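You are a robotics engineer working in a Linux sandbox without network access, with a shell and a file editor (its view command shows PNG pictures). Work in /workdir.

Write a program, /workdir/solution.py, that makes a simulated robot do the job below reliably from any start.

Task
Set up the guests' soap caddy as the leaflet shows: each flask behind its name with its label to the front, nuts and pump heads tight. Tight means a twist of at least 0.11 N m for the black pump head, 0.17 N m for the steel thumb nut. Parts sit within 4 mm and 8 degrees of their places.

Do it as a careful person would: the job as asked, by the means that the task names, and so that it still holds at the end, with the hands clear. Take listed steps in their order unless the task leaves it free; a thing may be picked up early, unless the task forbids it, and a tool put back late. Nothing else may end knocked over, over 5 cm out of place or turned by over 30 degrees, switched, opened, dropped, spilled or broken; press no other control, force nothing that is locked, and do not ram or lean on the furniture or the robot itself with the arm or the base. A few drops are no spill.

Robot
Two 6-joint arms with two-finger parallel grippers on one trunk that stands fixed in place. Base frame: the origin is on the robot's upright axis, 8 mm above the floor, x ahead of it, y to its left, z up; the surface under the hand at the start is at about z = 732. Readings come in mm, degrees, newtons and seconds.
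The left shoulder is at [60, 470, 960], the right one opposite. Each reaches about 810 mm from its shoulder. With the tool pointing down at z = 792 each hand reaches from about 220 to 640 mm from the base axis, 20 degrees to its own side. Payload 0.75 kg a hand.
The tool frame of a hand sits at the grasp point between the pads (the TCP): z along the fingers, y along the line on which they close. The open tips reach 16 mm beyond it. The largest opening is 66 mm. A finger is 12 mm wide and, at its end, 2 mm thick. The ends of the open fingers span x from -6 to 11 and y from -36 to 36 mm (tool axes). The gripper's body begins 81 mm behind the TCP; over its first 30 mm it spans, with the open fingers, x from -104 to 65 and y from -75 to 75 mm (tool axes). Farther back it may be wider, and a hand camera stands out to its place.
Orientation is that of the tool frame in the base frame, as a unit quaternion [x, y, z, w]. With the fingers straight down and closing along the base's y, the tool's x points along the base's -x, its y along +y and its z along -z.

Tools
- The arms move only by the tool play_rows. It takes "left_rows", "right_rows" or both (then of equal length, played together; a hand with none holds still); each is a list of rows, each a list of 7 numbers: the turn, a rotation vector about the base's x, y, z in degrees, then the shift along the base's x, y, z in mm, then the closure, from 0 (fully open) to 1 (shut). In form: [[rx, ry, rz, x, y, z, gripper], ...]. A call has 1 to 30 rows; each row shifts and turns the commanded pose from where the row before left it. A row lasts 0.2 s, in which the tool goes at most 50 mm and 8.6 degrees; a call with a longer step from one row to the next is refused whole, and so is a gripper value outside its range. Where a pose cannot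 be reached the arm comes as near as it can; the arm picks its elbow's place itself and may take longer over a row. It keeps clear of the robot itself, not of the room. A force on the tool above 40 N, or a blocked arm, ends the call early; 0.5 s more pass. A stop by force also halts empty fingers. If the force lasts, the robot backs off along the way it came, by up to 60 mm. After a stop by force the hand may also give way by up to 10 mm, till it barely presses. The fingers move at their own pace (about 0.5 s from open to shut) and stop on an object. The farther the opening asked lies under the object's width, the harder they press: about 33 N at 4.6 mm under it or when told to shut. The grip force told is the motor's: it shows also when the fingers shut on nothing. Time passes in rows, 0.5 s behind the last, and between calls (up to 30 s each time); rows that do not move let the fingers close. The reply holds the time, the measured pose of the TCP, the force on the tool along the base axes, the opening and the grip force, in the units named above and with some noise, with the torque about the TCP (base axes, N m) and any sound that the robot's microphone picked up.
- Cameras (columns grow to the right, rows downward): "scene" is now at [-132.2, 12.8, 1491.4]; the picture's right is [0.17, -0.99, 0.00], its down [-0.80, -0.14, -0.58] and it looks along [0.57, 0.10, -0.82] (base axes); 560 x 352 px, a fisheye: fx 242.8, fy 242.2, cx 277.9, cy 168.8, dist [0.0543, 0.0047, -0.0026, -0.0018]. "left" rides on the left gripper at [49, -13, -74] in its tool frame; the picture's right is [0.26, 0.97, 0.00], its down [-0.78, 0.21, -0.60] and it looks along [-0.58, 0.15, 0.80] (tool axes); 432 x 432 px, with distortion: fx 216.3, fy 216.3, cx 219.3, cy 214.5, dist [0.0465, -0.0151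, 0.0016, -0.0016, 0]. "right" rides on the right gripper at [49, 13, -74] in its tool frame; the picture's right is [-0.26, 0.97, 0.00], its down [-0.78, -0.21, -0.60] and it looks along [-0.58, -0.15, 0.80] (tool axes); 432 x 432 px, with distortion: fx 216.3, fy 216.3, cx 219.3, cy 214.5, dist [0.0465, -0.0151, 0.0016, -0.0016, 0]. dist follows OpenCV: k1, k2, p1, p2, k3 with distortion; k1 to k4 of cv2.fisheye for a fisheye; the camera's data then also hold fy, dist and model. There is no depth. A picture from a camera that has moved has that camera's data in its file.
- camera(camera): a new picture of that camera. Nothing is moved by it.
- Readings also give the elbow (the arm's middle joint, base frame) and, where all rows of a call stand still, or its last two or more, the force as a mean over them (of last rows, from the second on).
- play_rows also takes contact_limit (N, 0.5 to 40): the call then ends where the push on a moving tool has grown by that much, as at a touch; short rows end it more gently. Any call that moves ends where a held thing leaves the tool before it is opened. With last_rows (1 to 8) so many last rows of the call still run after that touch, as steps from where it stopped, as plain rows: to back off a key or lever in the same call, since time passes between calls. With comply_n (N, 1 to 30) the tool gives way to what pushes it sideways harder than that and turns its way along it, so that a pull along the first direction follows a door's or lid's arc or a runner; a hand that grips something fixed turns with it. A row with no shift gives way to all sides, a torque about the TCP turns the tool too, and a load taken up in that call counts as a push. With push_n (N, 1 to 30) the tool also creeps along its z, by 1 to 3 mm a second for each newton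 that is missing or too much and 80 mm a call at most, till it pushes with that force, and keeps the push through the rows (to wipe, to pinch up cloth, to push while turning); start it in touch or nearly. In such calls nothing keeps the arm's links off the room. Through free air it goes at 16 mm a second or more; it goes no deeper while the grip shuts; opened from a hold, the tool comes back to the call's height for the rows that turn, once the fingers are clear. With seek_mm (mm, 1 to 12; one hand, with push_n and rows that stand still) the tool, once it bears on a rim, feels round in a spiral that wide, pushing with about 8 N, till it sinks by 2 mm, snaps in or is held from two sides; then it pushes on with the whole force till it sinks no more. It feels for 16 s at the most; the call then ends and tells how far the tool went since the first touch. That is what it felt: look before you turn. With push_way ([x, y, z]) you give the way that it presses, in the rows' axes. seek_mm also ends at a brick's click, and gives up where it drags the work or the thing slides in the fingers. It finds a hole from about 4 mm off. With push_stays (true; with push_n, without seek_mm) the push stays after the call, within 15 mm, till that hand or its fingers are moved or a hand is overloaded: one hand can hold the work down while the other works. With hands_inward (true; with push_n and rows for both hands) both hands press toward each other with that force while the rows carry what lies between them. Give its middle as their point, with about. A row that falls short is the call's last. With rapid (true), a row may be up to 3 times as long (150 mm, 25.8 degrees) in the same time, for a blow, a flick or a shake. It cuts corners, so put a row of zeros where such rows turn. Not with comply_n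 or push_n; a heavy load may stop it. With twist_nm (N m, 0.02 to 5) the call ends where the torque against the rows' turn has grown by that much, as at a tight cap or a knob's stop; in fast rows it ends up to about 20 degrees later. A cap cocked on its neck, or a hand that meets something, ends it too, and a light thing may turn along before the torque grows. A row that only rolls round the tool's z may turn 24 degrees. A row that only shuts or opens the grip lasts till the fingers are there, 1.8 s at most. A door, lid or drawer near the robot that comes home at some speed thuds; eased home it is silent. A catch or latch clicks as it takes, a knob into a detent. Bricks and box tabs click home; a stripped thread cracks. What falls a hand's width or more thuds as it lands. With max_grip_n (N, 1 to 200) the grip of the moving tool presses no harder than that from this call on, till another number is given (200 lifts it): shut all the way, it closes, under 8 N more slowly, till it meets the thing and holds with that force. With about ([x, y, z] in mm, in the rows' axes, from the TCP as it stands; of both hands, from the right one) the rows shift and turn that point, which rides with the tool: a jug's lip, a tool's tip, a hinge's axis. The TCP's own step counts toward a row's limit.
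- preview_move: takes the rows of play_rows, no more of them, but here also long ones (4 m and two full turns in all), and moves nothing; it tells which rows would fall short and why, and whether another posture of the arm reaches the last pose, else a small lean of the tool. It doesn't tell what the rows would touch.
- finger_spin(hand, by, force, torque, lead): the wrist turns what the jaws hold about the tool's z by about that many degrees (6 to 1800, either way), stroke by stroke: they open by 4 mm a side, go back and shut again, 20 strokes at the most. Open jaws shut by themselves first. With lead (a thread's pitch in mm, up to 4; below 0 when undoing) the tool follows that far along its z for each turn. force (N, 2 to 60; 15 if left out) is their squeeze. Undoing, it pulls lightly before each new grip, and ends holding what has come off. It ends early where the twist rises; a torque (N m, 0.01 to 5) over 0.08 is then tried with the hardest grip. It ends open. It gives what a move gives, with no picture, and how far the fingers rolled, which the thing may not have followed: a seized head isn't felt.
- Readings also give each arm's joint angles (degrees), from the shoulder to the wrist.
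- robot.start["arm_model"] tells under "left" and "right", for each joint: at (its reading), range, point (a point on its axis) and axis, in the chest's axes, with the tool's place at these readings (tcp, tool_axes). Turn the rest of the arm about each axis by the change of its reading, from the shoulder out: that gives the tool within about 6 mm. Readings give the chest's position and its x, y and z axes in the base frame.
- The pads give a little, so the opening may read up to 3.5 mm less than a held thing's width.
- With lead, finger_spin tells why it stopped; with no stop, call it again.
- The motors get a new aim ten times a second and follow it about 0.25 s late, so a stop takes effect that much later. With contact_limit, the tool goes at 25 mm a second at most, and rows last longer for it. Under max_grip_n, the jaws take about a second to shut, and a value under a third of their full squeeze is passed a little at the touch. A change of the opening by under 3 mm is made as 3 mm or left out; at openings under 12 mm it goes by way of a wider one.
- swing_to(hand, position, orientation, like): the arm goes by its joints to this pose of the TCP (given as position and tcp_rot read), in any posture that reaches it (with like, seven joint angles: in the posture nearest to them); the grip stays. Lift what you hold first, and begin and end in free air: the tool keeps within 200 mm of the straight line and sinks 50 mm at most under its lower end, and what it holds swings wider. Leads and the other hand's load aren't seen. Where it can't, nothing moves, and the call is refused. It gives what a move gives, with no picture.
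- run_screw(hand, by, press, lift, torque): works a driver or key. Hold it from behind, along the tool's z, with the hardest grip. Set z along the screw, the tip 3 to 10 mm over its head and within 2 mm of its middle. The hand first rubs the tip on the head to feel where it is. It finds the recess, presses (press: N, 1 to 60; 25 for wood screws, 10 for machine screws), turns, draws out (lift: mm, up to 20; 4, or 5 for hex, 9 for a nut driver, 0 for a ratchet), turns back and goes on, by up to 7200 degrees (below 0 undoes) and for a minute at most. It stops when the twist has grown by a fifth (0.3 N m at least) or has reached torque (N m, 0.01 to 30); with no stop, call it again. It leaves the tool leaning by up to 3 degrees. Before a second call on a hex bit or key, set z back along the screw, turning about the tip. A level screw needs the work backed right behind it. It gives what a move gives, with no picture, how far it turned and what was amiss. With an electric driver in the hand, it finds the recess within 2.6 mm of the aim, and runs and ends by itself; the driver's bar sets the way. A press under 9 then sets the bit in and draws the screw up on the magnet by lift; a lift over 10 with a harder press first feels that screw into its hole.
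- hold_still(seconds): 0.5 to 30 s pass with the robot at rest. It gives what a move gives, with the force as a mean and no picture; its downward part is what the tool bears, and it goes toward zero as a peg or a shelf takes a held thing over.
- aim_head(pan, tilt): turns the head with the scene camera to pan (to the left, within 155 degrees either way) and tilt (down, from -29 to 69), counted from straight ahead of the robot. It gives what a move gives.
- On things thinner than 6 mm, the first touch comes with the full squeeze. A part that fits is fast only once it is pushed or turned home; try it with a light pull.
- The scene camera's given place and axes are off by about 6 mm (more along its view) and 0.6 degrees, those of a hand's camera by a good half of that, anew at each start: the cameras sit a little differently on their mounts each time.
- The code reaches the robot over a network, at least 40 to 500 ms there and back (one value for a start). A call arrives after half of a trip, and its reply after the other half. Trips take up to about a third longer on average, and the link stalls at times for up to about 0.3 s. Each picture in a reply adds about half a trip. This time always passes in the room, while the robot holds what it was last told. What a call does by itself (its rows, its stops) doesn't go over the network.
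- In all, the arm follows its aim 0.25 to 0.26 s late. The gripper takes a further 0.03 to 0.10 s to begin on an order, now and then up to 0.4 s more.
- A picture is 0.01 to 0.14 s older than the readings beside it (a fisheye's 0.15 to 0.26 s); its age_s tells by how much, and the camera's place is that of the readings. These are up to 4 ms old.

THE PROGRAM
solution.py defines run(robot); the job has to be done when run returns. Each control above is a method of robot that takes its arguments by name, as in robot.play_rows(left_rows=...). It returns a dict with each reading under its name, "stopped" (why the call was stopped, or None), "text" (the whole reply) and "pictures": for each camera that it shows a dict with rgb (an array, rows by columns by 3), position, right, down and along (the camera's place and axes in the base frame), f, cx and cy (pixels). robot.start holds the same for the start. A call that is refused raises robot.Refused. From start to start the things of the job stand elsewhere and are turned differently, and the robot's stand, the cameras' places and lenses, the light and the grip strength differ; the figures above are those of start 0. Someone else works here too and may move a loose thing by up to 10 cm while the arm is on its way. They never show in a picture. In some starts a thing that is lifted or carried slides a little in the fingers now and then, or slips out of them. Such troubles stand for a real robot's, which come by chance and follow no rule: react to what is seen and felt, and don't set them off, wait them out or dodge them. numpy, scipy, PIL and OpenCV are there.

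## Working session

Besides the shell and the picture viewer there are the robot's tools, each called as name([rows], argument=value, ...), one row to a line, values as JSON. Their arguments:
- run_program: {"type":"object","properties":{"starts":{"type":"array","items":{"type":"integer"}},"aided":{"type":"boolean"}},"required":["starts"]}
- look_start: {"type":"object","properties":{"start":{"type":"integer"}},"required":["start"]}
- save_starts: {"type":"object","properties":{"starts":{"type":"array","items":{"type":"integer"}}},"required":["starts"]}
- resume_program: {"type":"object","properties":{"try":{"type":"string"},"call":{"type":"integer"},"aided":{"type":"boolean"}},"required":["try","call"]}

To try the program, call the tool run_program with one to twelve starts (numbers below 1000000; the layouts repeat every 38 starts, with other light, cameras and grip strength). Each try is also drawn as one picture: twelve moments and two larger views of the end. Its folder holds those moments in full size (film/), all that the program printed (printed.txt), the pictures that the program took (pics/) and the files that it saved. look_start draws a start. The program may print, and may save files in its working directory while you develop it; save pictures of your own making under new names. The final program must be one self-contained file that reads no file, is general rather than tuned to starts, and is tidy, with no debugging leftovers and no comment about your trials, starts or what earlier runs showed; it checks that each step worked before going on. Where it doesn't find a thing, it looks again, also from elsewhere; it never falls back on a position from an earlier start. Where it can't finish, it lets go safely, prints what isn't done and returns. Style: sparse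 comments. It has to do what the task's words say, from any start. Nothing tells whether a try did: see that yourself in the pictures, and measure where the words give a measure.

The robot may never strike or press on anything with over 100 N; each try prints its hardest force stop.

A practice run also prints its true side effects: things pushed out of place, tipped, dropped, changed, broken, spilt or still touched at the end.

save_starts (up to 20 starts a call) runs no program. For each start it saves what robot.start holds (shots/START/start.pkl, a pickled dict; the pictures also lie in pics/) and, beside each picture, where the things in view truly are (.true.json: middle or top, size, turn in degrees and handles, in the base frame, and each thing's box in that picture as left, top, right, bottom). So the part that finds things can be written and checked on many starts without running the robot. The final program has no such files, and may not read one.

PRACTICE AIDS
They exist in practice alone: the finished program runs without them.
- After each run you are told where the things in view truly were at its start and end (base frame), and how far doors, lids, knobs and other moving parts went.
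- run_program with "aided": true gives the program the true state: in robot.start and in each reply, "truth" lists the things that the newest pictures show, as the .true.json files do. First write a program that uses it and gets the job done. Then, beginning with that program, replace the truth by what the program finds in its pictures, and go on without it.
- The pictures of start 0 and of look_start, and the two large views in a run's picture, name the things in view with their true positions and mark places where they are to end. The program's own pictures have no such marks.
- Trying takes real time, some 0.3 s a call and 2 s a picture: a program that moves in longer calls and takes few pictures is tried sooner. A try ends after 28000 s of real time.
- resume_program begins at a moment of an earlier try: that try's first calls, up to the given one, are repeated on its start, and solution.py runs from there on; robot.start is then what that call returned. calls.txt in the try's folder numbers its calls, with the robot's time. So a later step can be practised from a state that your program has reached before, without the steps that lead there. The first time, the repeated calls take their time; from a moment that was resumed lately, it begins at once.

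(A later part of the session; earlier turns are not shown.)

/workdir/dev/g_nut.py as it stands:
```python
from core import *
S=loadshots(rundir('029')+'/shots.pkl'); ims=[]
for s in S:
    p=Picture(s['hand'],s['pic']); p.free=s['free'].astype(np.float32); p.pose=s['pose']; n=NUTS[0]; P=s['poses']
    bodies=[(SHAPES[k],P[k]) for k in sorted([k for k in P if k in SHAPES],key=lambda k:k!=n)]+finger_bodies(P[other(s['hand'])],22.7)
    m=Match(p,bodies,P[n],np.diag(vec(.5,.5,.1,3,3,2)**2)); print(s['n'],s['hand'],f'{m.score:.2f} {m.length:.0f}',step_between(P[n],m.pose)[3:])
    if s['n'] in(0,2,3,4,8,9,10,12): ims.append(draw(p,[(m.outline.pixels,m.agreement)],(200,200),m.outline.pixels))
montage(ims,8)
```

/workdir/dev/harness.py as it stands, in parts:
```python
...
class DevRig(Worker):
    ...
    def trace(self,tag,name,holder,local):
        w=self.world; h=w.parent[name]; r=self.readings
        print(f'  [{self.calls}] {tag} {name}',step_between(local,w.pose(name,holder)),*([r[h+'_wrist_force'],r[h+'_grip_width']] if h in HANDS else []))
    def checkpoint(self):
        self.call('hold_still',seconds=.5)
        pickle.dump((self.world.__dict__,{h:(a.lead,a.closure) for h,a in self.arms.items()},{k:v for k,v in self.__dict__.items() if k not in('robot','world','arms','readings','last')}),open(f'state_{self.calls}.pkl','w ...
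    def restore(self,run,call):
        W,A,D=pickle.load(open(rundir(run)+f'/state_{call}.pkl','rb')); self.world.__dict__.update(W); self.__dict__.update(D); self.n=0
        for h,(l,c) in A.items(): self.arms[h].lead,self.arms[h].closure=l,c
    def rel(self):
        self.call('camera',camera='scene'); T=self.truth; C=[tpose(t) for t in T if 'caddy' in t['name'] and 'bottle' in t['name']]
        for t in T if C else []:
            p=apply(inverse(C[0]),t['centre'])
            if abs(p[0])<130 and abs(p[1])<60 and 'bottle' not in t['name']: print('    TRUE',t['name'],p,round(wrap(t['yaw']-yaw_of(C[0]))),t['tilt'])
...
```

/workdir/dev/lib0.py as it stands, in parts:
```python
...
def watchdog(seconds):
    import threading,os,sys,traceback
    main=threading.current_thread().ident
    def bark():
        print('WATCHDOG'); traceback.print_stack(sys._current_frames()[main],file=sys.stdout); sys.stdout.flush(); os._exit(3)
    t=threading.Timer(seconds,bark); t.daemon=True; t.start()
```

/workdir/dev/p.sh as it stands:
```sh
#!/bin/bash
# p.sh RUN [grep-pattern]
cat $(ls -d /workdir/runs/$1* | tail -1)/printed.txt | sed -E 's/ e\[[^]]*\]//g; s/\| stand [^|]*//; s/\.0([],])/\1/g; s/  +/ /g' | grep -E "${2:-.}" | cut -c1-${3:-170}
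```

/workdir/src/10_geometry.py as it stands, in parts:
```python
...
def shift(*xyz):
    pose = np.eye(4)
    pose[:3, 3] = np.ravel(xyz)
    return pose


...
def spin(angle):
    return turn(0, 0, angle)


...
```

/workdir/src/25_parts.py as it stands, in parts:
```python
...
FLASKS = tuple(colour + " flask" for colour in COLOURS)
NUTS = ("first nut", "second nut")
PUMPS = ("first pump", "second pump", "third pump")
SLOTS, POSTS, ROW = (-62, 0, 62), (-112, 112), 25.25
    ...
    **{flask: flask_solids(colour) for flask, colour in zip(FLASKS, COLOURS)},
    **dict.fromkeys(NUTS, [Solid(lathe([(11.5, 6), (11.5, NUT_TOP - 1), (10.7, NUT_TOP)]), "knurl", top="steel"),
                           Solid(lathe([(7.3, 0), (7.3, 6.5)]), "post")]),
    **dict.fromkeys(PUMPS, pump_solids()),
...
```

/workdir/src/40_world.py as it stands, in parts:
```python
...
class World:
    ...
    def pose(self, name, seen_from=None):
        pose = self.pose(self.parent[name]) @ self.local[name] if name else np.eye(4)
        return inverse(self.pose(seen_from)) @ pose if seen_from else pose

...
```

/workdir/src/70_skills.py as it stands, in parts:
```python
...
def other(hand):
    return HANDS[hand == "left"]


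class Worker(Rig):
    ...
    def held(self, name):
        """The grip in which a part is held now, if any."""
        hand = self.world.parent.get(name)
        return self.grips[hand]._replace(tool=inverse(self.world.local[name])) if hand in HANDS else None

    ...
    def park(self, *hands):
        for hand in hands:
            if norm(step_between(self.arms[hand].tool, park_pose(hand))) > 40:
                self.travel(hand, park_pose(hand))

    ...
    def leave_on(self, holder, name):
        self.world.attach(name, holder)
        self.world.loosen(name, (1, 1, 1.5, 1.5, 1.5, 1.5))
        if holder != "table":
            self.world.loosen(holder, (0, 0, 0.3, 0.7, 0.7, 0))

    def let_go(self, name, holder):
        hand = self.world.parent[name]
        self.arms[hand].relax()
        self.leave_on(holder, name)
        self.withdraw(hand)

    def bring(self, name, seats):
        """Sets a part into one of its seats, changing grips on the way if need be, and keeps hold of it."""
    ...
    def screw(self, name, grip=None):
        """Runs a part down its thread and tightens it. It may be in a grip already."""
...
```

View /workdir/pics/m.png

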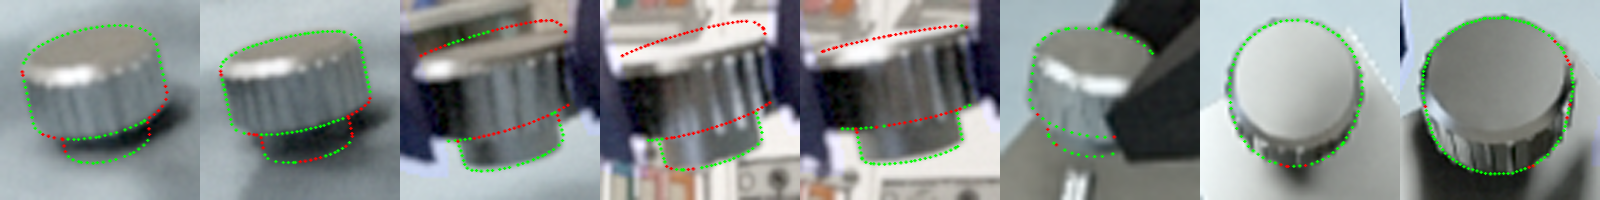

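```bash
cd /workdir; sed -i 's/(10.7, NUT_TOP)\]), "knurl", top="steel")/(10.85, NUT_TOP)]), "knurl", top="silver")/; s/(7.3, 6.5)\]), "post")/(7.3, 6.5)]), "knurl")/' src/25_parts.py; timeout 100 python dev/g_nut.py | awk '{printf "%s ", $3}'
cat > solution.py <<'E'
import sys; sys.path.insert(0,'/workdir/dev')
from harness import *
def run(robot):
    watchdog(2400)
    rig=DevRig(robot); w=rig.world; rig.restore('029',297)
    L=[(n,'caddy',[shift(x,ROW,143)@spin(y) for y in range(0,360,30)]) for n,x in zip(NUTS,POSTS)]+[(n,f,[shift(0,0,134)]) for n,f in zip(PUMPS,FLASKS)]
    for n,h,locs in L:
        if n==NUTS[0]: g=rig.grips['right']._replace(tool=w.pose('right',n))
        else:
            if n==PUMPS[0]:
                rig.bring(n,[Move(0,None,FLASKS[2],locs[0]@spin(y),True) for y in(0,20,-20)]); rig.let_go(n,FLASKS[2]); rig.see('right',n); rig.checkpoint()
            rig.bring(n,[Move(0,None,h,l,True) for l in locs]); g=rig.held(n); rig.leave_on(h,n); rig.turned[n]=0; rig.park(other(g.hand)); rig.checkpoint()
        rig.screw(n,g)
        for k in HANDS: rig.see(k,n)
        rig.trace('left',n,h,locs[0]); rig.park(*HANDS); rig.rel(); rig.checkpoint()
E
```

```text
0.49 0.50 0.55 0.56 0.43 0.68 0.52 0.71 0.65 0.74 0.72 0.69 0.71 0.70 
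```

resume_program(try="029_start34", call=297, aided=true)

```text
start 34: the program ran to its end; ended at 1853 s after 606 calls; force stops 0; side effects: none; picture: runs/030_start34/film.png
truly, at the start (base frame, mm): black bottle caddy middle [417.0, 27.0, 810.0], turned -89.0 degrees; steel drip dish middle [554.0, 308.0, 744.0], turned 65.0 degrees; teal shampoo flask middle [431.0, 326.0, 808.0], turned -109.0 degrees; pink conditioner flask middle [525.0, 449.0, 808.0], turned -116.0 degrees; orange shower gel flask middle [331.0, 259.0, 808.0], turned 41.0 degrees; silver lock plate middle [239.0, 15.0, 754.0], turned -93.0 degrees; steel thumb nut middle [443.0, -138.0, 745.0], turned -40.0 degrees; steel thumb nut middle [347.0, -292.0, 745.0], turned -5.0 degrees; black pump head middle [426.0, -210.0, 826.0], turned -86.0 degrees; black pump head middle [430.0, -271.0, 826.0], turned -86.0 degrees; black pump head middle [434.0, -333.0, 826.0], turned -86.0 degrees; grey drying stand middle [437.0, -271.0, 794.0], turned -86.0 degrees; grey plate rest middle [239.0, 15.0, 744.0], turned -93.0 degrees
truly, at the end (base frame, mm): black bottle caddy middle [420.0, 26.0, 810.0], turned -90.0 degrees; steel drip dish middle [389.0, 28.0, 754.0], turned -90.0 degrees; teal shampoo flask middle [445.0, 88.0, 818.0], turned -93.0 degrees; pink conditioner flask middle [445.0, 25.0, 818.0], turned -91.0 degrees; orange shower gel flask middle [444.0, -36.0, 818.0], turned -92.0 degrees; silver lock plate middle [444.0, 25.0, 871.0], turned 90.0 degrees; steel thumb nut middle [444.0, -86.0, 882.0], turned 24.0 degrees; black pump head middle [438.0, 89.0, 850.0], turned -95.0 degrees; black pump head middle [438.0, 26.0, 850.0], turned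 -91.0 degrees; black pump head middle [437.0, -36.0, 850.0], turned -92.0 degrees; grey drying stand middle [437.0, -272.0, 794.0], turned -87.0 degrees
 0.74/591/0.3 | teal f 0.70/117/1.5 | pink f 0.81/102/1.2 | orange 0.51/177/2.1 | first  0.75/56/0.8 | second 0.66/99/1.1 | caddy 0.37/299/1.7 e[-0.7 -0.4  0.4  0.1] | third  0.57/486/0.5 e[-1.6 -0.8 -0.   1.3]
  [823] lowered third pump [ 0.1  0.1  0.2  0.  -0.3  2.4] [-0.4, 1.0, 7.4] 30.4
  [824] down third pump [ 0.6  0.5  0.2 -1.4  0.7  2.1] [-1.7, 1.3, 17.4] 30.4
CHECKPOINT 825 1677.7
  [826] stroke third pump r20 w30.4  60/60 sum 60  Tz 0.12 F [-8.1, -11.5, 3.9] pad [1.9 0.3 9.9]
#69 [831] right  plate 0.71/451/1.5 | third  0.69/237/1.1 e[ 0.7  0.4 -0.9  1.1]
  [835] stroke third pump r20 w30.8  150/150 sum 210  Tz 0.08 F [-7.3, -12.7, -1.5] pad [ 0.3 -0.6 10.8]
#70 [840] right  plate 0.66/431/1.3 | third  0.62/264/1.3 e[-0.   0.6 -0.5  1.4]
  [844] stroke third pump r20 w30.4  150/150 sum 360  Tz 0.11 F [-7.3, -11.8, -3.1] pad [-0.1  0.1  9.1]
#71 [849] right  plate 0.65/442/1.1 | third  0.70/274/0.7 e[-0.8  0.2 -0.2  1. ]
  [856] stroke third pump r30 w30.4  143/142 sum 503  Tz 0.16 F [-5.9, -12.2, 1.0] pad [0.1 0.3 8.2]
#72 [861] right  plate 0.74/443/1.0 | third  0.70/240/1.1 e[-0.6 -0.2 -0.6  0.7]
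  [866] stroke third pump r20 w31.1  105/105 sum 608  Tz 0.09 F [-6.7, -10.7, 0.5] pad [2.1 0.7 9.2]
#73 [871] right  plate 0.59/546/1.0 | third  0.66/188/1.0 e[ 1.   0.4 -1.1  0.7]
  [875] stroke third pump r10 w30.8  119/135 sum 726 STOP Tz -0.05 F [5.9, 7.1, 2.9] pad [ 0.3  0.9 10.8]
#74 [880] right  plate 0.63/455/1.4 | third  0.73/266/1.2 e[-1.3  1.2 -0.5  0.9]
  [885] stroke third pump r30 w30.6 FIRM 1/28 sum 728 STOP Tz 0.01 F [-5.2, -3.8, -0.7] pad [ 0.  -1.1 11.1]
#75 [890] right  plate 0.67/457/1.1 | third  0.71/261/0.7 e[-0.7  0.9 -0.5  1.1]
  [896] stroke third pump r30 w30.6 FIRM 1/28 sum 729 STOP Tz -0.12 F [-7.4, -5.3, -0.5] pad [ 0.2 -1.2 12. ]
#76 [899] left  third  0.00/0/0.0 e[-1.7  0.9 -0.7  1.1]
#77 [900] right  plate 0.72/423/1.0 | third  0.73/225/0.9 e[ 0.2  0.8 -0.8  1.2]
  [900] left third pump [ 0.4 -0.2 -1.7 -0.8 -0.4 -3.6]
    TRUE steel drip dish [ -2. -31.  17.] 0 0
    TRUE teal shampoo flask [-62.  25.  81.] -3 0
    TRUE pink conditioner flask [ 1. 25. 81.] -1 0
    TRUE orange shower gel flask [62. 24. 81.] -2 0
    TRUE silver lock plate [  1.  24. 134.] -180 0
    TRUE steel thumb nut [-112.   26.  145.] 76 0
    TRUE steel thumb nut [112.  24. 145.] 114 0
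    TRUE black pump head [-63.  18. 113.] -5 0
    TRUE black pump head [  0.  18. 113.] -1 0
    TRUE black pump head [ 62.  17. 113.] -2 0
CHECKPOINT 903 1852.9
```

```bash
cd /workdir; dev/p.sh 030 '^[^#]' | grep -v "TRUE steel drip\|TRUE .* flask\|TRUE silver" | sed 's/ F \[[^]]*\]//; s/stroke //' | head -120
```

```text
 [298] first nut r52 w22.7 7/8 sum 7 Tz 0.21 pad [-6.3 -3.1 9.9]
 [309] first nut l0 w22.7 242/242 sum 250 Tz 0.05 pad [-0.2 0. 10. ]
 [316] first nut l0 w22.7 242/242 sum 492 Tz 0.06 pad [-0.8 0.6 12. ]
 [323] first nut l0 w22.7 242/242 sum 734 Tz 0.04 pad [-0.3 0.8 10. ]
 [332] first nut l0 w22.7 242/242 sum 976 Tz 0.03 pad [2.6 0.8 9.4]
 [338] first nut l0 w22.7 242/242 sum 1218 Tz 0.0 pad [4.2 0.5 9.9]
 [347] first nut l0 w22.7 242/242 sum 1460 Tz 0.03 pad [ 3.5 1. 10.2]
 [355] first nut l0 w22.7 242/242 sum 1702 Tz 0.04 pad [2.4 0.9 8.2]
 [361] first nut l0 w22.7 242/242 sum 1944 Tz 0.04 pad [3.5 1. 9.4]
 [368] first nut l0 w22.3 240/242 sum 2185 STOP Tz -0.09 pad [4.7 0.9 8.9]
 [375] first nut l0 w22.9 FIRM 27/28 sum 2211 Tz 0.16 pad [ 1. 1.5 11.2]
 [382] first nut l0 w22.9 2/242 sum 2214 STOP Tz -0.19 pad [ 0.3 0.9 10.9]
 [390] first nut l0 w22.7 FIRM 3/28 sum 2217 STOP Tz -0.17 pad [-0.2 0.2 9.8]
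 [396] first nut l0 w22.9 FIRM 2/28 sum 2219 STOP Tz -0.2 pad [-0.4 0.1 12.4]
 [400] left first nut [-4.7 -2.3 91.2 1.7 -1.1 -6. ]
 TRUE steel thumb nut [-111.6 26. 145. ] 76 0
CHECKPOINT 403 783.8
== [403] second nut right lean 20 w23 to caddy cost 0.3 [112. 25.2 143. ] 120 True
 [428] lowered second nut [ 0.4 0.1 0.5 -0.2 0.6 1.5] [-0.2, -0.2, 9.2] 22.7
 [429] down second nut [ 0.4 0.3 0.1 -0.2 0.7 1.2] [-0.8, 0.8, 10.1] 22.7
CHECKPOINT 431 829.4
 [432] second nut r20 w22.7 44/45 sum 44 Tz 0.11 pad [-1.2 0.4 10.9]
 [444] second nut r0 w22.3 242/242 sum 287 Tz 0.06 pad [0.6 1.9 6.8]
 [450] second nut r0 w22.7 243/242 sum 529 Tz 0.02 pad [0.3 1.8 9.4]
 [459] second nut r0 w22.7 242/242 sum 772 Tz 0.04 pad [ 0.5 1.6 10.6]
 [468] second nut r0 w22.7 242/242 sum 1014 Tz 0.01 pad [ 1.5 3. 11.9]
 [477] second nut r0 w22.7 242/242 sum 1256 Tz 0.04 pad [1.3 2.7 9.3]
 [484] second nut r0 w22.7 242/242 sum 1499 Tz -0.01 pad [-0.1 2.1 9.9]
 [493] second nut r0 w22.7 242/242 sum 1741 Tz 0.03 pad [ 1. 2.5 11.4]
 [501] second nut r0 w22.7 242/242 sum 1983 Tz 0.02 pad [-0.7 2.5 9.8]
 [511] second nut r0 w22.7 200/242 sum 2183 STOP Tz -0.21 pad [-0. 1.8 8.5]
 [517] second nut r0 w22.9 FIRM 1/28 sum 2184 STOP Tz -0.22 pad [-0.9 1. 11. ]
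 [524] second nut r0 w22.7 FIRM 22/28 sum 2206 STOP Tz -0.24 pad [-0.6 0.5 9.9]
 [528] left second nut [ -2.8 -4.7 119.6 1.9 0.4 -6. ]
 TRUE steel thumb nut [-112. 26. 145.] 76 0
 TRUE steel thumb nut [112. 24. 145.] 114 0
CHECKPOINT 531 1090.0
== [531] first pump right lean 20 w31.5 to orange flask cost 0.3 [ 0. 0. 134.] 20 True
 [554] lowered first pump [ 0.8 0.6 0.4 -2.6 0.7 9.2] [1.2, 0.3, 11.3] 30.4
 [556] lowered first pump [ 0.3 -0.4 0.1 -0.4 -0.6 1.2] [-2.6, -2.2, 7.1] 30.4
 [557] down first pump [ 0.3 -0.1 0.3 -0.5 0.2 1.3] [-3.7, -3.7, 13.6] 30.4
CHECKPOINT 562 1143.3
== [562] first pump left lean 38 w31.5 to teal flask cost 1.6 [ 0. 0. 134.] 0 True
 [574] pulled first pump [ 0.6 -0.4 23.3 0.2 -0.2 144.3] [5.9, -5.9, -2.3] 31.1
 TRUE steel thumb nut [-112. 26. 145.] 76 0
 TRUE steel thumb nut [112. 24. 145.] 114 0
 TRUE black pump head [ 65. 18. 129.] 22 1
 [584] lowered first pump [ 0.2 -0.4 0.5 -0.1 -0.7 1.5] [-1.2, 1.7, 5.3] 31.1
 [585] down first pump [ 0. -0.2 -0. 0.2 -0.4 1.4] [-7.6, 5, 5.4] 31.1
CHECKPOINT 586 1184.5
 [587] first pump l38 w31.1 23/22 sum 23 Tz 0.15 pad [-1. -0.5 12.1]
 [598] first pump l0 w30.4 210/210 sum 232 Tz 0.05 pad [-1.3 -1. 7.5]
 [611] first pump l0 w30.8 242/242 sum 475 Tz 0.02 pad [0.7 1.1 8.3]
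 [621] first pump l0 w31.1 242/242 sum 716 Tz 0.21 pad [-1. -0.6 8.9]
 [630] first pump l0 w30.8 5/240 sum 721 STOP Tz -0.12 pad [-0.6 -0.4 12.2]
 [641] first pump l0 w30.4 FIRM 6/28 sum 727 STOP Tz -0.01 pad [-0.3 0.5 8. ]
 [652] first pump l0 w30.4 FIRM 1/28 sum 728 STOP Tz -0.02 pad [-0.5 -0. 8. ]
 [656] left first pump [ 0.3 -0.2 -4.5 -0.5 -0.9 -2.2]
 TRUE steel thumb nut [-112. 26. 145.] 76 0
 TRUE black pump head [-63. 18. 113.] -5 0
CHECKPOINT 659 1339.5
== [659] second pump right lean 52 w31.5 to pink flask cost 2.2 [ 0. 0. 134.] 0 True
 [683] lowered second pump [ 0.2 0. 0.2 0.6 -1.1 -0.2] [-1, 0.4, 3.9] 30.8
CHECKPOINT 684 1383.7
 [685] second pump r52 w30.8 15/15 sum 15 Tz 0.15 pad [ 0.3 0.6 10.6]
 [697] second pump r30 w30.8 105/105 sum 120 Tz 0.14 pad [-0.4 1. 11. ]
 [710] second pump r30 w31.1 105/105 sum 225 Tz 0.11 pad [-0.2 0.9 13.7]
 [720] second pump r30 w30.8 105/105 sum 330 Tz 0.11 pad [-2.5 -0.6 12.7]
 [730] second pump l30 w20.2 127/128 sum 457 Tz 0.1 pad [ 0.4 1.7 43. ]
 [743] second pump r30 w30.8 112/112 sum 569 Tz 0.11 pad [-0.5 -0.6 15.7]
 [759] second pump l10 w31.1 75/75 sum 644 Tz 0.01 pad [ 0.6 0.5 10.9]
 [771] second pump r30 w30.8 79/112 sum 723 STOP Tz -0.06 pad [ 0.2 1.2 12.1]
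 [781] second pump r38 w30.8 FIRM 2/28 sum 725 STOP Tz -0.13 pad [ 0.6 -0.2 13.5]
 [793] second pump r38 w31.1 FIRM 0/28 sum 725 STOP Tz -0.07 pad [-0.1 -0.4 13. ]
 [797] left second pump [-0.1 0. -1.9 0.5 -0.7 -4.7]
 TRUE steel thumb nut [-112. 26. 145.] 76 0
 TRUE black pump head [-63. 18. 113.] -5 0
 TRUE black pump head [ 0. 17. 113.] -2 0
CHECKPOINT 800 1636.5
== [800] third pump right lean 20 w31.5 to orange flask cost 0.3 [ 0. 0. 134.] 0 True
 [823] lowered third pump [ 0.1 0.1 0.2 0. -0.3 2.4] [-0.4, 1, 7.4] 30.4
 [824] down third pump [ 0.6 0.5 0.2 -1.4 0.7 2.1] [-1.7, 1.3, 17.4] 30.4
CHECKPOINT 825 1677.7
 [826] third pump r20 w30.4 60/60 sum 60 Tz 0.12 pad [1.9 0.3 9.9]
 [835] third pump r20 w30.8 150/150 sum 210 Tz 0.08 pad [ 0.3 -0.6 10.8]
 [844] third pump r20 w30.4 150/150 sum 360 Tz 0.11 pad [-0.1 0.1 9.1]
 [856] third pump r30 w30.4 143/142 sum 503 Tz 0.16 pad [0.1 0.3 8.2]
 [866] third pump r20 w31.1 105/105 sum 608 Tz 0.09 pad [2.1 0.7 9.2]
 [875] third pump r10 w30.8 119/135 sum 726 STOP Tz -0.05 pad [ 0.3 0.9 10.8]
 [885] third pump r30 w30.6 FIRM 1/28 sum 728 STOP Tz 0.01 pad [ 0. -1.1 11.1]
 [896] third pump r30 w30.6 FIRM 1/28 sum 729 STOP Tz -0.12 pad [ 0.2 -1.2 12. ]
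 [900] left third pump [ 0.4 -0.2 -1.7 -0.8 -0.4 -3.6]
 TRUE steel thumb nut [-112. 26. 145.] 76 0
 TRUE steel thumb nut [112. 24. 145.] 114 0
 TRUE black pump head [-63. 18. 113.] -5 0
 TRUE black pump head [ 0. 18. 113.] -1 0
 TRUE black pump head [ 62. 17. 113.] -2 0
CHECKPOINT 903 1852.9
```

```bash
cd /workdir; ls; ls src dev; wc -l src/* dev/*.py; cat src/10_geometry.py src/20_solids.py
```

```text
dev
pics
runs
shots
solution.py
src
src_old1
src_old2
start0
dev:
__pycache__
ba0.py
core.py
core_old.py
fr.py
g_all.py
g_caddy.py
g_caddy2.py
g_finger.py
g_mount.py
g_nut.py
g_parts.py
harness.py
lay.py
lib0.py
mont.py
o.txt
o1.txt
o2.txt
p.sh
poses.pkl
shapes.py
show.py
t1.py
t2.py
t3.py
t4.py
t5.py
t6.py
t7.py
t8.py
t9.py
t_inn.py
t_p.py
t_plan.py
t_pp.py
tab.py
x_nut.py
zoom.py

src:
10_geometry.py
20_solids.py
25_parts.py
30_pictures.py
40_world.py
45_room.py
47_plans.py
50_arms.py
70_skills.py
   140 src/10_geometry.py
    94 src/20_solids.py
    84 src/25_parts.py
   186 src/30_pictures.py
   123 src/40_world.py
   118 src/45_room.py
   173 src/47_plans.py
   191 src/50_arms.py
   237 src/70_skills.py
    26 dev/ba0.py
    41 dev/core.py
   128 dev/core_old.py
    19 dev/fr.py
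    18 dev/g_all.py
    23 dev/g_caddy.py
    17 dev/g_caddy2.py
    63 dev/g_finger.py
    13 dev/g_mount.py
     8 dev/g_nut.py
    24 dev/g_parts.py
    54 dev/harness.py
    27 dev/lay.py
   103 dev/lib0.py
    21 dev/mont.py
    40 dev/shapes.py
     9 dev/show.py
    11 dev/t1.py
     9 dev/t2.py
    33 dev/t3.py
    17 dev/t4.py
    12 dev/t5.py
     7 dev/t6.py
    21 dev/t7.py
    25 dev/t8.py
    19 dev/t9.py
    16 dev/t_inn.py
    12 dev/t_p.py
    25 dev/t_plan.py
    20 dev/t_pp.py
     9 dev/tab.py
    40 dev/x_nut.py
    19 dev/zoom.py
  2275 total
"""Sets up the soap caddy: drip dish, flasks, lock plate, thumb nuts, pump heads.

Solid models of the parts are fitted to the edges in the pictures. One Kalman filter holds the
places of the parts and the errors of arms and cameras, and the hands are steered by it.
Lengths are in mm, angles in degrees, poses are 4 x 4 matrices.
"""
import functools
import itertools
from collections import namedtuple

import cv2
import numpy as np
from scipy.sparse.csgraph import dijkstra
from scipy.spatial import ConvexHull, cKDTree
from scipy.spatial.transform import Rotation

HANDS = ("left", "right")
RAD = np.pi / 180
BLOCKED = 1e3
norm = np.linalg.norm


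# ---------------------------------------------------------------- poses and kinematics

def vec(*numbers):
    return np.array(numbers, float)


UP = vec(0, 0, 1)
DOWNWARD = np.diag([-1.0, 1.0, -1.0, 1.0])


def unit(v):
    return v / (norm(v, axis=-1, keepdims=True) + 1e-12)


def wrap(angle, period=360):
    return (angle + period / 2) % period - period / 2


def shift(*xyz):
    pose = np.eye(4)
    pose[:3, 3] = np.ravel(xyz)
    return pose


def turn(*rotvec):
    pose = np.eye(4)
    pose[:3, :3] = cv2.Rodrigues(np.ravel(rotvec) * RAD)[0]
    return pose


def spin(angle):
    return turn(0, 0, angle)


def inverse(pose):
    result = np.eye(4)
    result[:3, :3] = pose[:3, :3].T
    result[:3, 3] = -pose[:3, 3] @ pose[:3, :3]
    return result


def apply(pose, points):
    return np.asarray(points) @ pose[:3, :3].T + pose[:3, 3]


def rotvec_of(pose):
    return Rotation.from_matrix(pose[:3, :3]).as_rotvec(degrees=True)


def heading(v):
    return np.arctan2(v[1], v[0]) / RAD


def yaw_of(pose):
    return heading(pose[:3, 0])


def tilt_of(pose):
    return np.arccos(np.clip(pose[2, 2], -1, 1)) / RAD


def nudged(pose, step):
    """The pose turned about its own origin by step[:3] and shifted by step[3:], in outer axes."""
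    result = turn(step[:3]) @ pose
    result[:3, 3] = pose[:3, 3] + step[3:]
    return result


def step_between(start, end):
    return np.r_[rotvec_of(end[:3, :3] @ start[:3, :3].T), end[:3, 3] - start[:3, 3]]


def raised(pose, height):
    return shift(0, 0, height) @ pose


def twists(origin, axes=np.eye(3)):
    """Base-frame twists of turns about the axes through the origin and of shifts along them."""
    result = np.zeros((6, 6))
    result[:3, :3] = axes * RAD
    result[3:, :3] = np.cross(origin, axes.T).T * RAD
    result[3:, 3:] = axes
    return result


SHOULDER = {"left": vec(60, 470, 960), "right": vec(60, -470, 960)}
SIDE = {"left": 1, "right": -1}
UPPER_ARM, FOREARM, HAND_LENGTH, ELBOW_BEND = 305.9, 300.0, 199.7, 11.3
JOINT_LOW, JOINT_HIGH = vec(-150, -95, 32, -165, 15, -167), vec(150, 67, 165, 165, 121, 167)


def joints_for(hand, pose):
    """The six joint angles (signs as on the right arm) for a tool pose, or the nearest to it."""
    wrist = pose[:3, 3] - pose[:3, 2] * HAND_LENGTH - SHOULDER[hand]
    span = min(max(norm(wrist), 60), UPPER_ARM + FOREARM - 0.1)
    slope = np.arctan2(norm(wrist[:2]), wrist[2]) / RAD
    upper = slope - np.arccos((UPPER_ARM ** 2 + span ** 2 - FOREARM ** 2) / (2 * UPPER_ARM * span)) / RAD
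    fore = slope + np.arccos((FOREARM ** 2 + span ** 2 - UPPER_ARM ** 2) / (2 * FOREARM * span)) / RAD
    m = (spin(heading(wrist)) @ turn(0, fore, 0))[:3, :3].T @ pose[:3, :3]
    return vec(heading(wrist), upper - ELBOW_BEND, fore - upper + ELBOW_BEND,
               heading(m[:, 2]), tilt_of(m), heading((-m[2, 0], m[2, 1])))


def arm_frames(hand, q):
    """Frames of the six joints, then the tool's."""
    waist = shift(SHOULDER[hand]) @ spin(q[0])
    upper = waist @ turn(0, q[1] + ELBOW_BEND, 0)
    elbow = upper @ shift(0, 0, UPPER_ARM) @ turn(0, q[2] - ELBOW_BEND, 0)
    fore = elbow @ shift(0, 0, FOREARM) @ spin(q[3])
    wrist = fore @ turn(0, q[4], 0)
    roll = wrist @ spin(q[5])
    return waist, upper, elbow, fore, wrist, roll, roll @ shift(0, 0, HAND_LENGTH)


def joint_twists(frames):
    axes = np.array([frame[:3, k] for frame, k in zip(frames, (2, 1, 1, 2, 1, 2))])
    points = np.array([frame[:3, 3] for frame in frames[:6]])
    return np.hstack([axes, np.cross(points, axes)]).T * RAD
# ---------------------------------------------------------------- solid models

# Brightness range against the table's, then blueness and greenness.
FINISH = {
    "table": (0.6, 1.1, 0, 0),
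    "black": (0.0, 0.15, 0, 0),
    "black top": (0.16, 0.5, 0, 0),
    "steel": (0.3, 2.0, -0.2, 0),
    "silver": (0.3, 2.0, -0.2, 0),
    "knurl": (0.2, 0.59, -0.1, 0),
    "post": (0.2, 0.59, 0, 0),
    "grey": (0.55, 1.6, -0.2, 0),
    "label": (0.7, 1.6, -0.3, 0),
    "teal": (0.1, 0.58, 0.5, 0.35),
    "pink": (0.3, 1.0, -0.5, -0.25),
    "orange": (0.3, 1.0, -1.0, 0),
}
FINISHES = list(FINISH)
TONES = np.array(list(FINISH.values()))


class Solid:
    """A convex body, less some convex holes that open to its outside."""

    def __init__(self, points, finish="black", holes=(), drawn=True, top=None):
        self.points, self.holes, self.drawn = np.asarray(points, float), holes, drawn
        self.finish, self.top = FINISHES.index(finish), FINISHES.index(top or finish)
        hull = ConvexHull(self.points)
        self.planes = np.unique(hull.equations.round(5), axis=0)
        self.middle = (self.points.min(0) + self.points.max(0)) / 2
        self.radius = norm(self.points - self.middle, axis=1).max()
        face, corner = np.nonzero(hull.neighbors > np.arange(len(hull.neighbors))[:, None])
        sides = hull.equations[np.c_[face, hull.neighbors[face, corner]]]
        ends = np.c_[hull.simplices[face, (corner + 1) % 3], hull.simplices[face, (corner + 2) % 3]]
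        bend = np.sum(sides[:, 0, :3] * sides[:, 1, :3], axis=1)
        real = bend < 0.9999
        self.sides, self.ends, self.sharp = sides[real], self.points[ends[real]], bend[real] < 0.6

    def edges(self, eye):
        facing = self.sides[..., :3] @ eye + self.sides[..., 3] > 0
        seen = (facing[:, 0] != facing[:, 1]) | (self.sharp & facing[:, 0])
        return np.concatenate([self.ends[seen]] + [hole.ends[hole.sharp] for hole in self.holes])

    def passage(self, eye, rays):
        """Where rays enter and leave, and through which faces."""
        slope = rays @ self.planes[:, :3].T
        reach = -(self.planes[:, :3] @ eye + self.planes[:, 3]) / (slope + 1e-12)
        entries, exits = np.where(slope < 0, reach, 0), np.where(slope >= 0, reach, np.inf)
        return entries.max(1), exits.min(1), entries.argmax(1), exits.argmin(1)

    def hit(self, eye, rays):
        """Distance along each ray, and the surface's normal there."""
        near, far, face, _ = self.passage(eye, rays)
        normal = self.planes[face, :3]
        for hole in self.holes:
            start, end, _, wall = hole.passage(eye, rays)
            through = (start < near + 0.02) & (end > near)
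            near[through], normal[through] = end[through], -hole.planes[wall[through], :3]
        return np.where(near < far - 0.02, near, np.inf), normal


def box(x, y, z):
    """Corner points; x and y are ranges or half widths."""
    return np.array(list(itertools.product(*[(-k, k) if np.isscalar(k) else k for k in (x, y, z)])), float)


def lathe(profile, x=0.0, y=0.0, sides=20):
    """Points of a body of revolution from (radius, height) pairs."""
    angles = np.arange(sides) * 2 * np.pi / sides
    grow = 2 / (1 + np.cos(np.pi / sides))
    return np.array([(x + grow * r * np.cos(a), y + grow * r * np.sin(a), z) for r, z in profile for a in angles])


def rounded(half_x, half_y, profile):
    """Points of a rectangle that is widened by (radius, height) pairs."""
    return np.array([(sx * (half_x + r * np.cos(a)), sy * (half_y + r * np.sin(a)), z)
                     for r, z in profile for a in np.linspace(0, np.pi / 2, 4) for sx in (-1, 1) for sy in (-1, 1)])


def cast(bodies, eye, rays):
    """For rays from the eye into (solids, pose) bodies: distance, finish and number of the body hit."""
    depth, finish, owner = np.full(len(rays), np.inf), np.zeros(len(rays), int), np.full(len(rays), -1)
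    for number, (solids, pose) in enumerate(bodies):
        local_eye, local_rays = apply(inverse(pose), eye), rays @ pose[:3, :3]
        for solid in solids:
            offset = solid.middle - local_eye
            close = np.nonzero((local_rays @ offset) ** 2 > offset @ offset - solid.radius ** 2)[0]
            if len(close):
                reach, normal = solid.hit(local_eye, local_rays[close])
                nearer = reach < depth[close]
                close = close[nearer]
                depth[close], owner[close] = reach[nearer], number
                finish[close] = np.where(normal[nearer] @ pose[2, :3] > 0.8, solid.top, solid.finish)
    return depth, finish, owner
```

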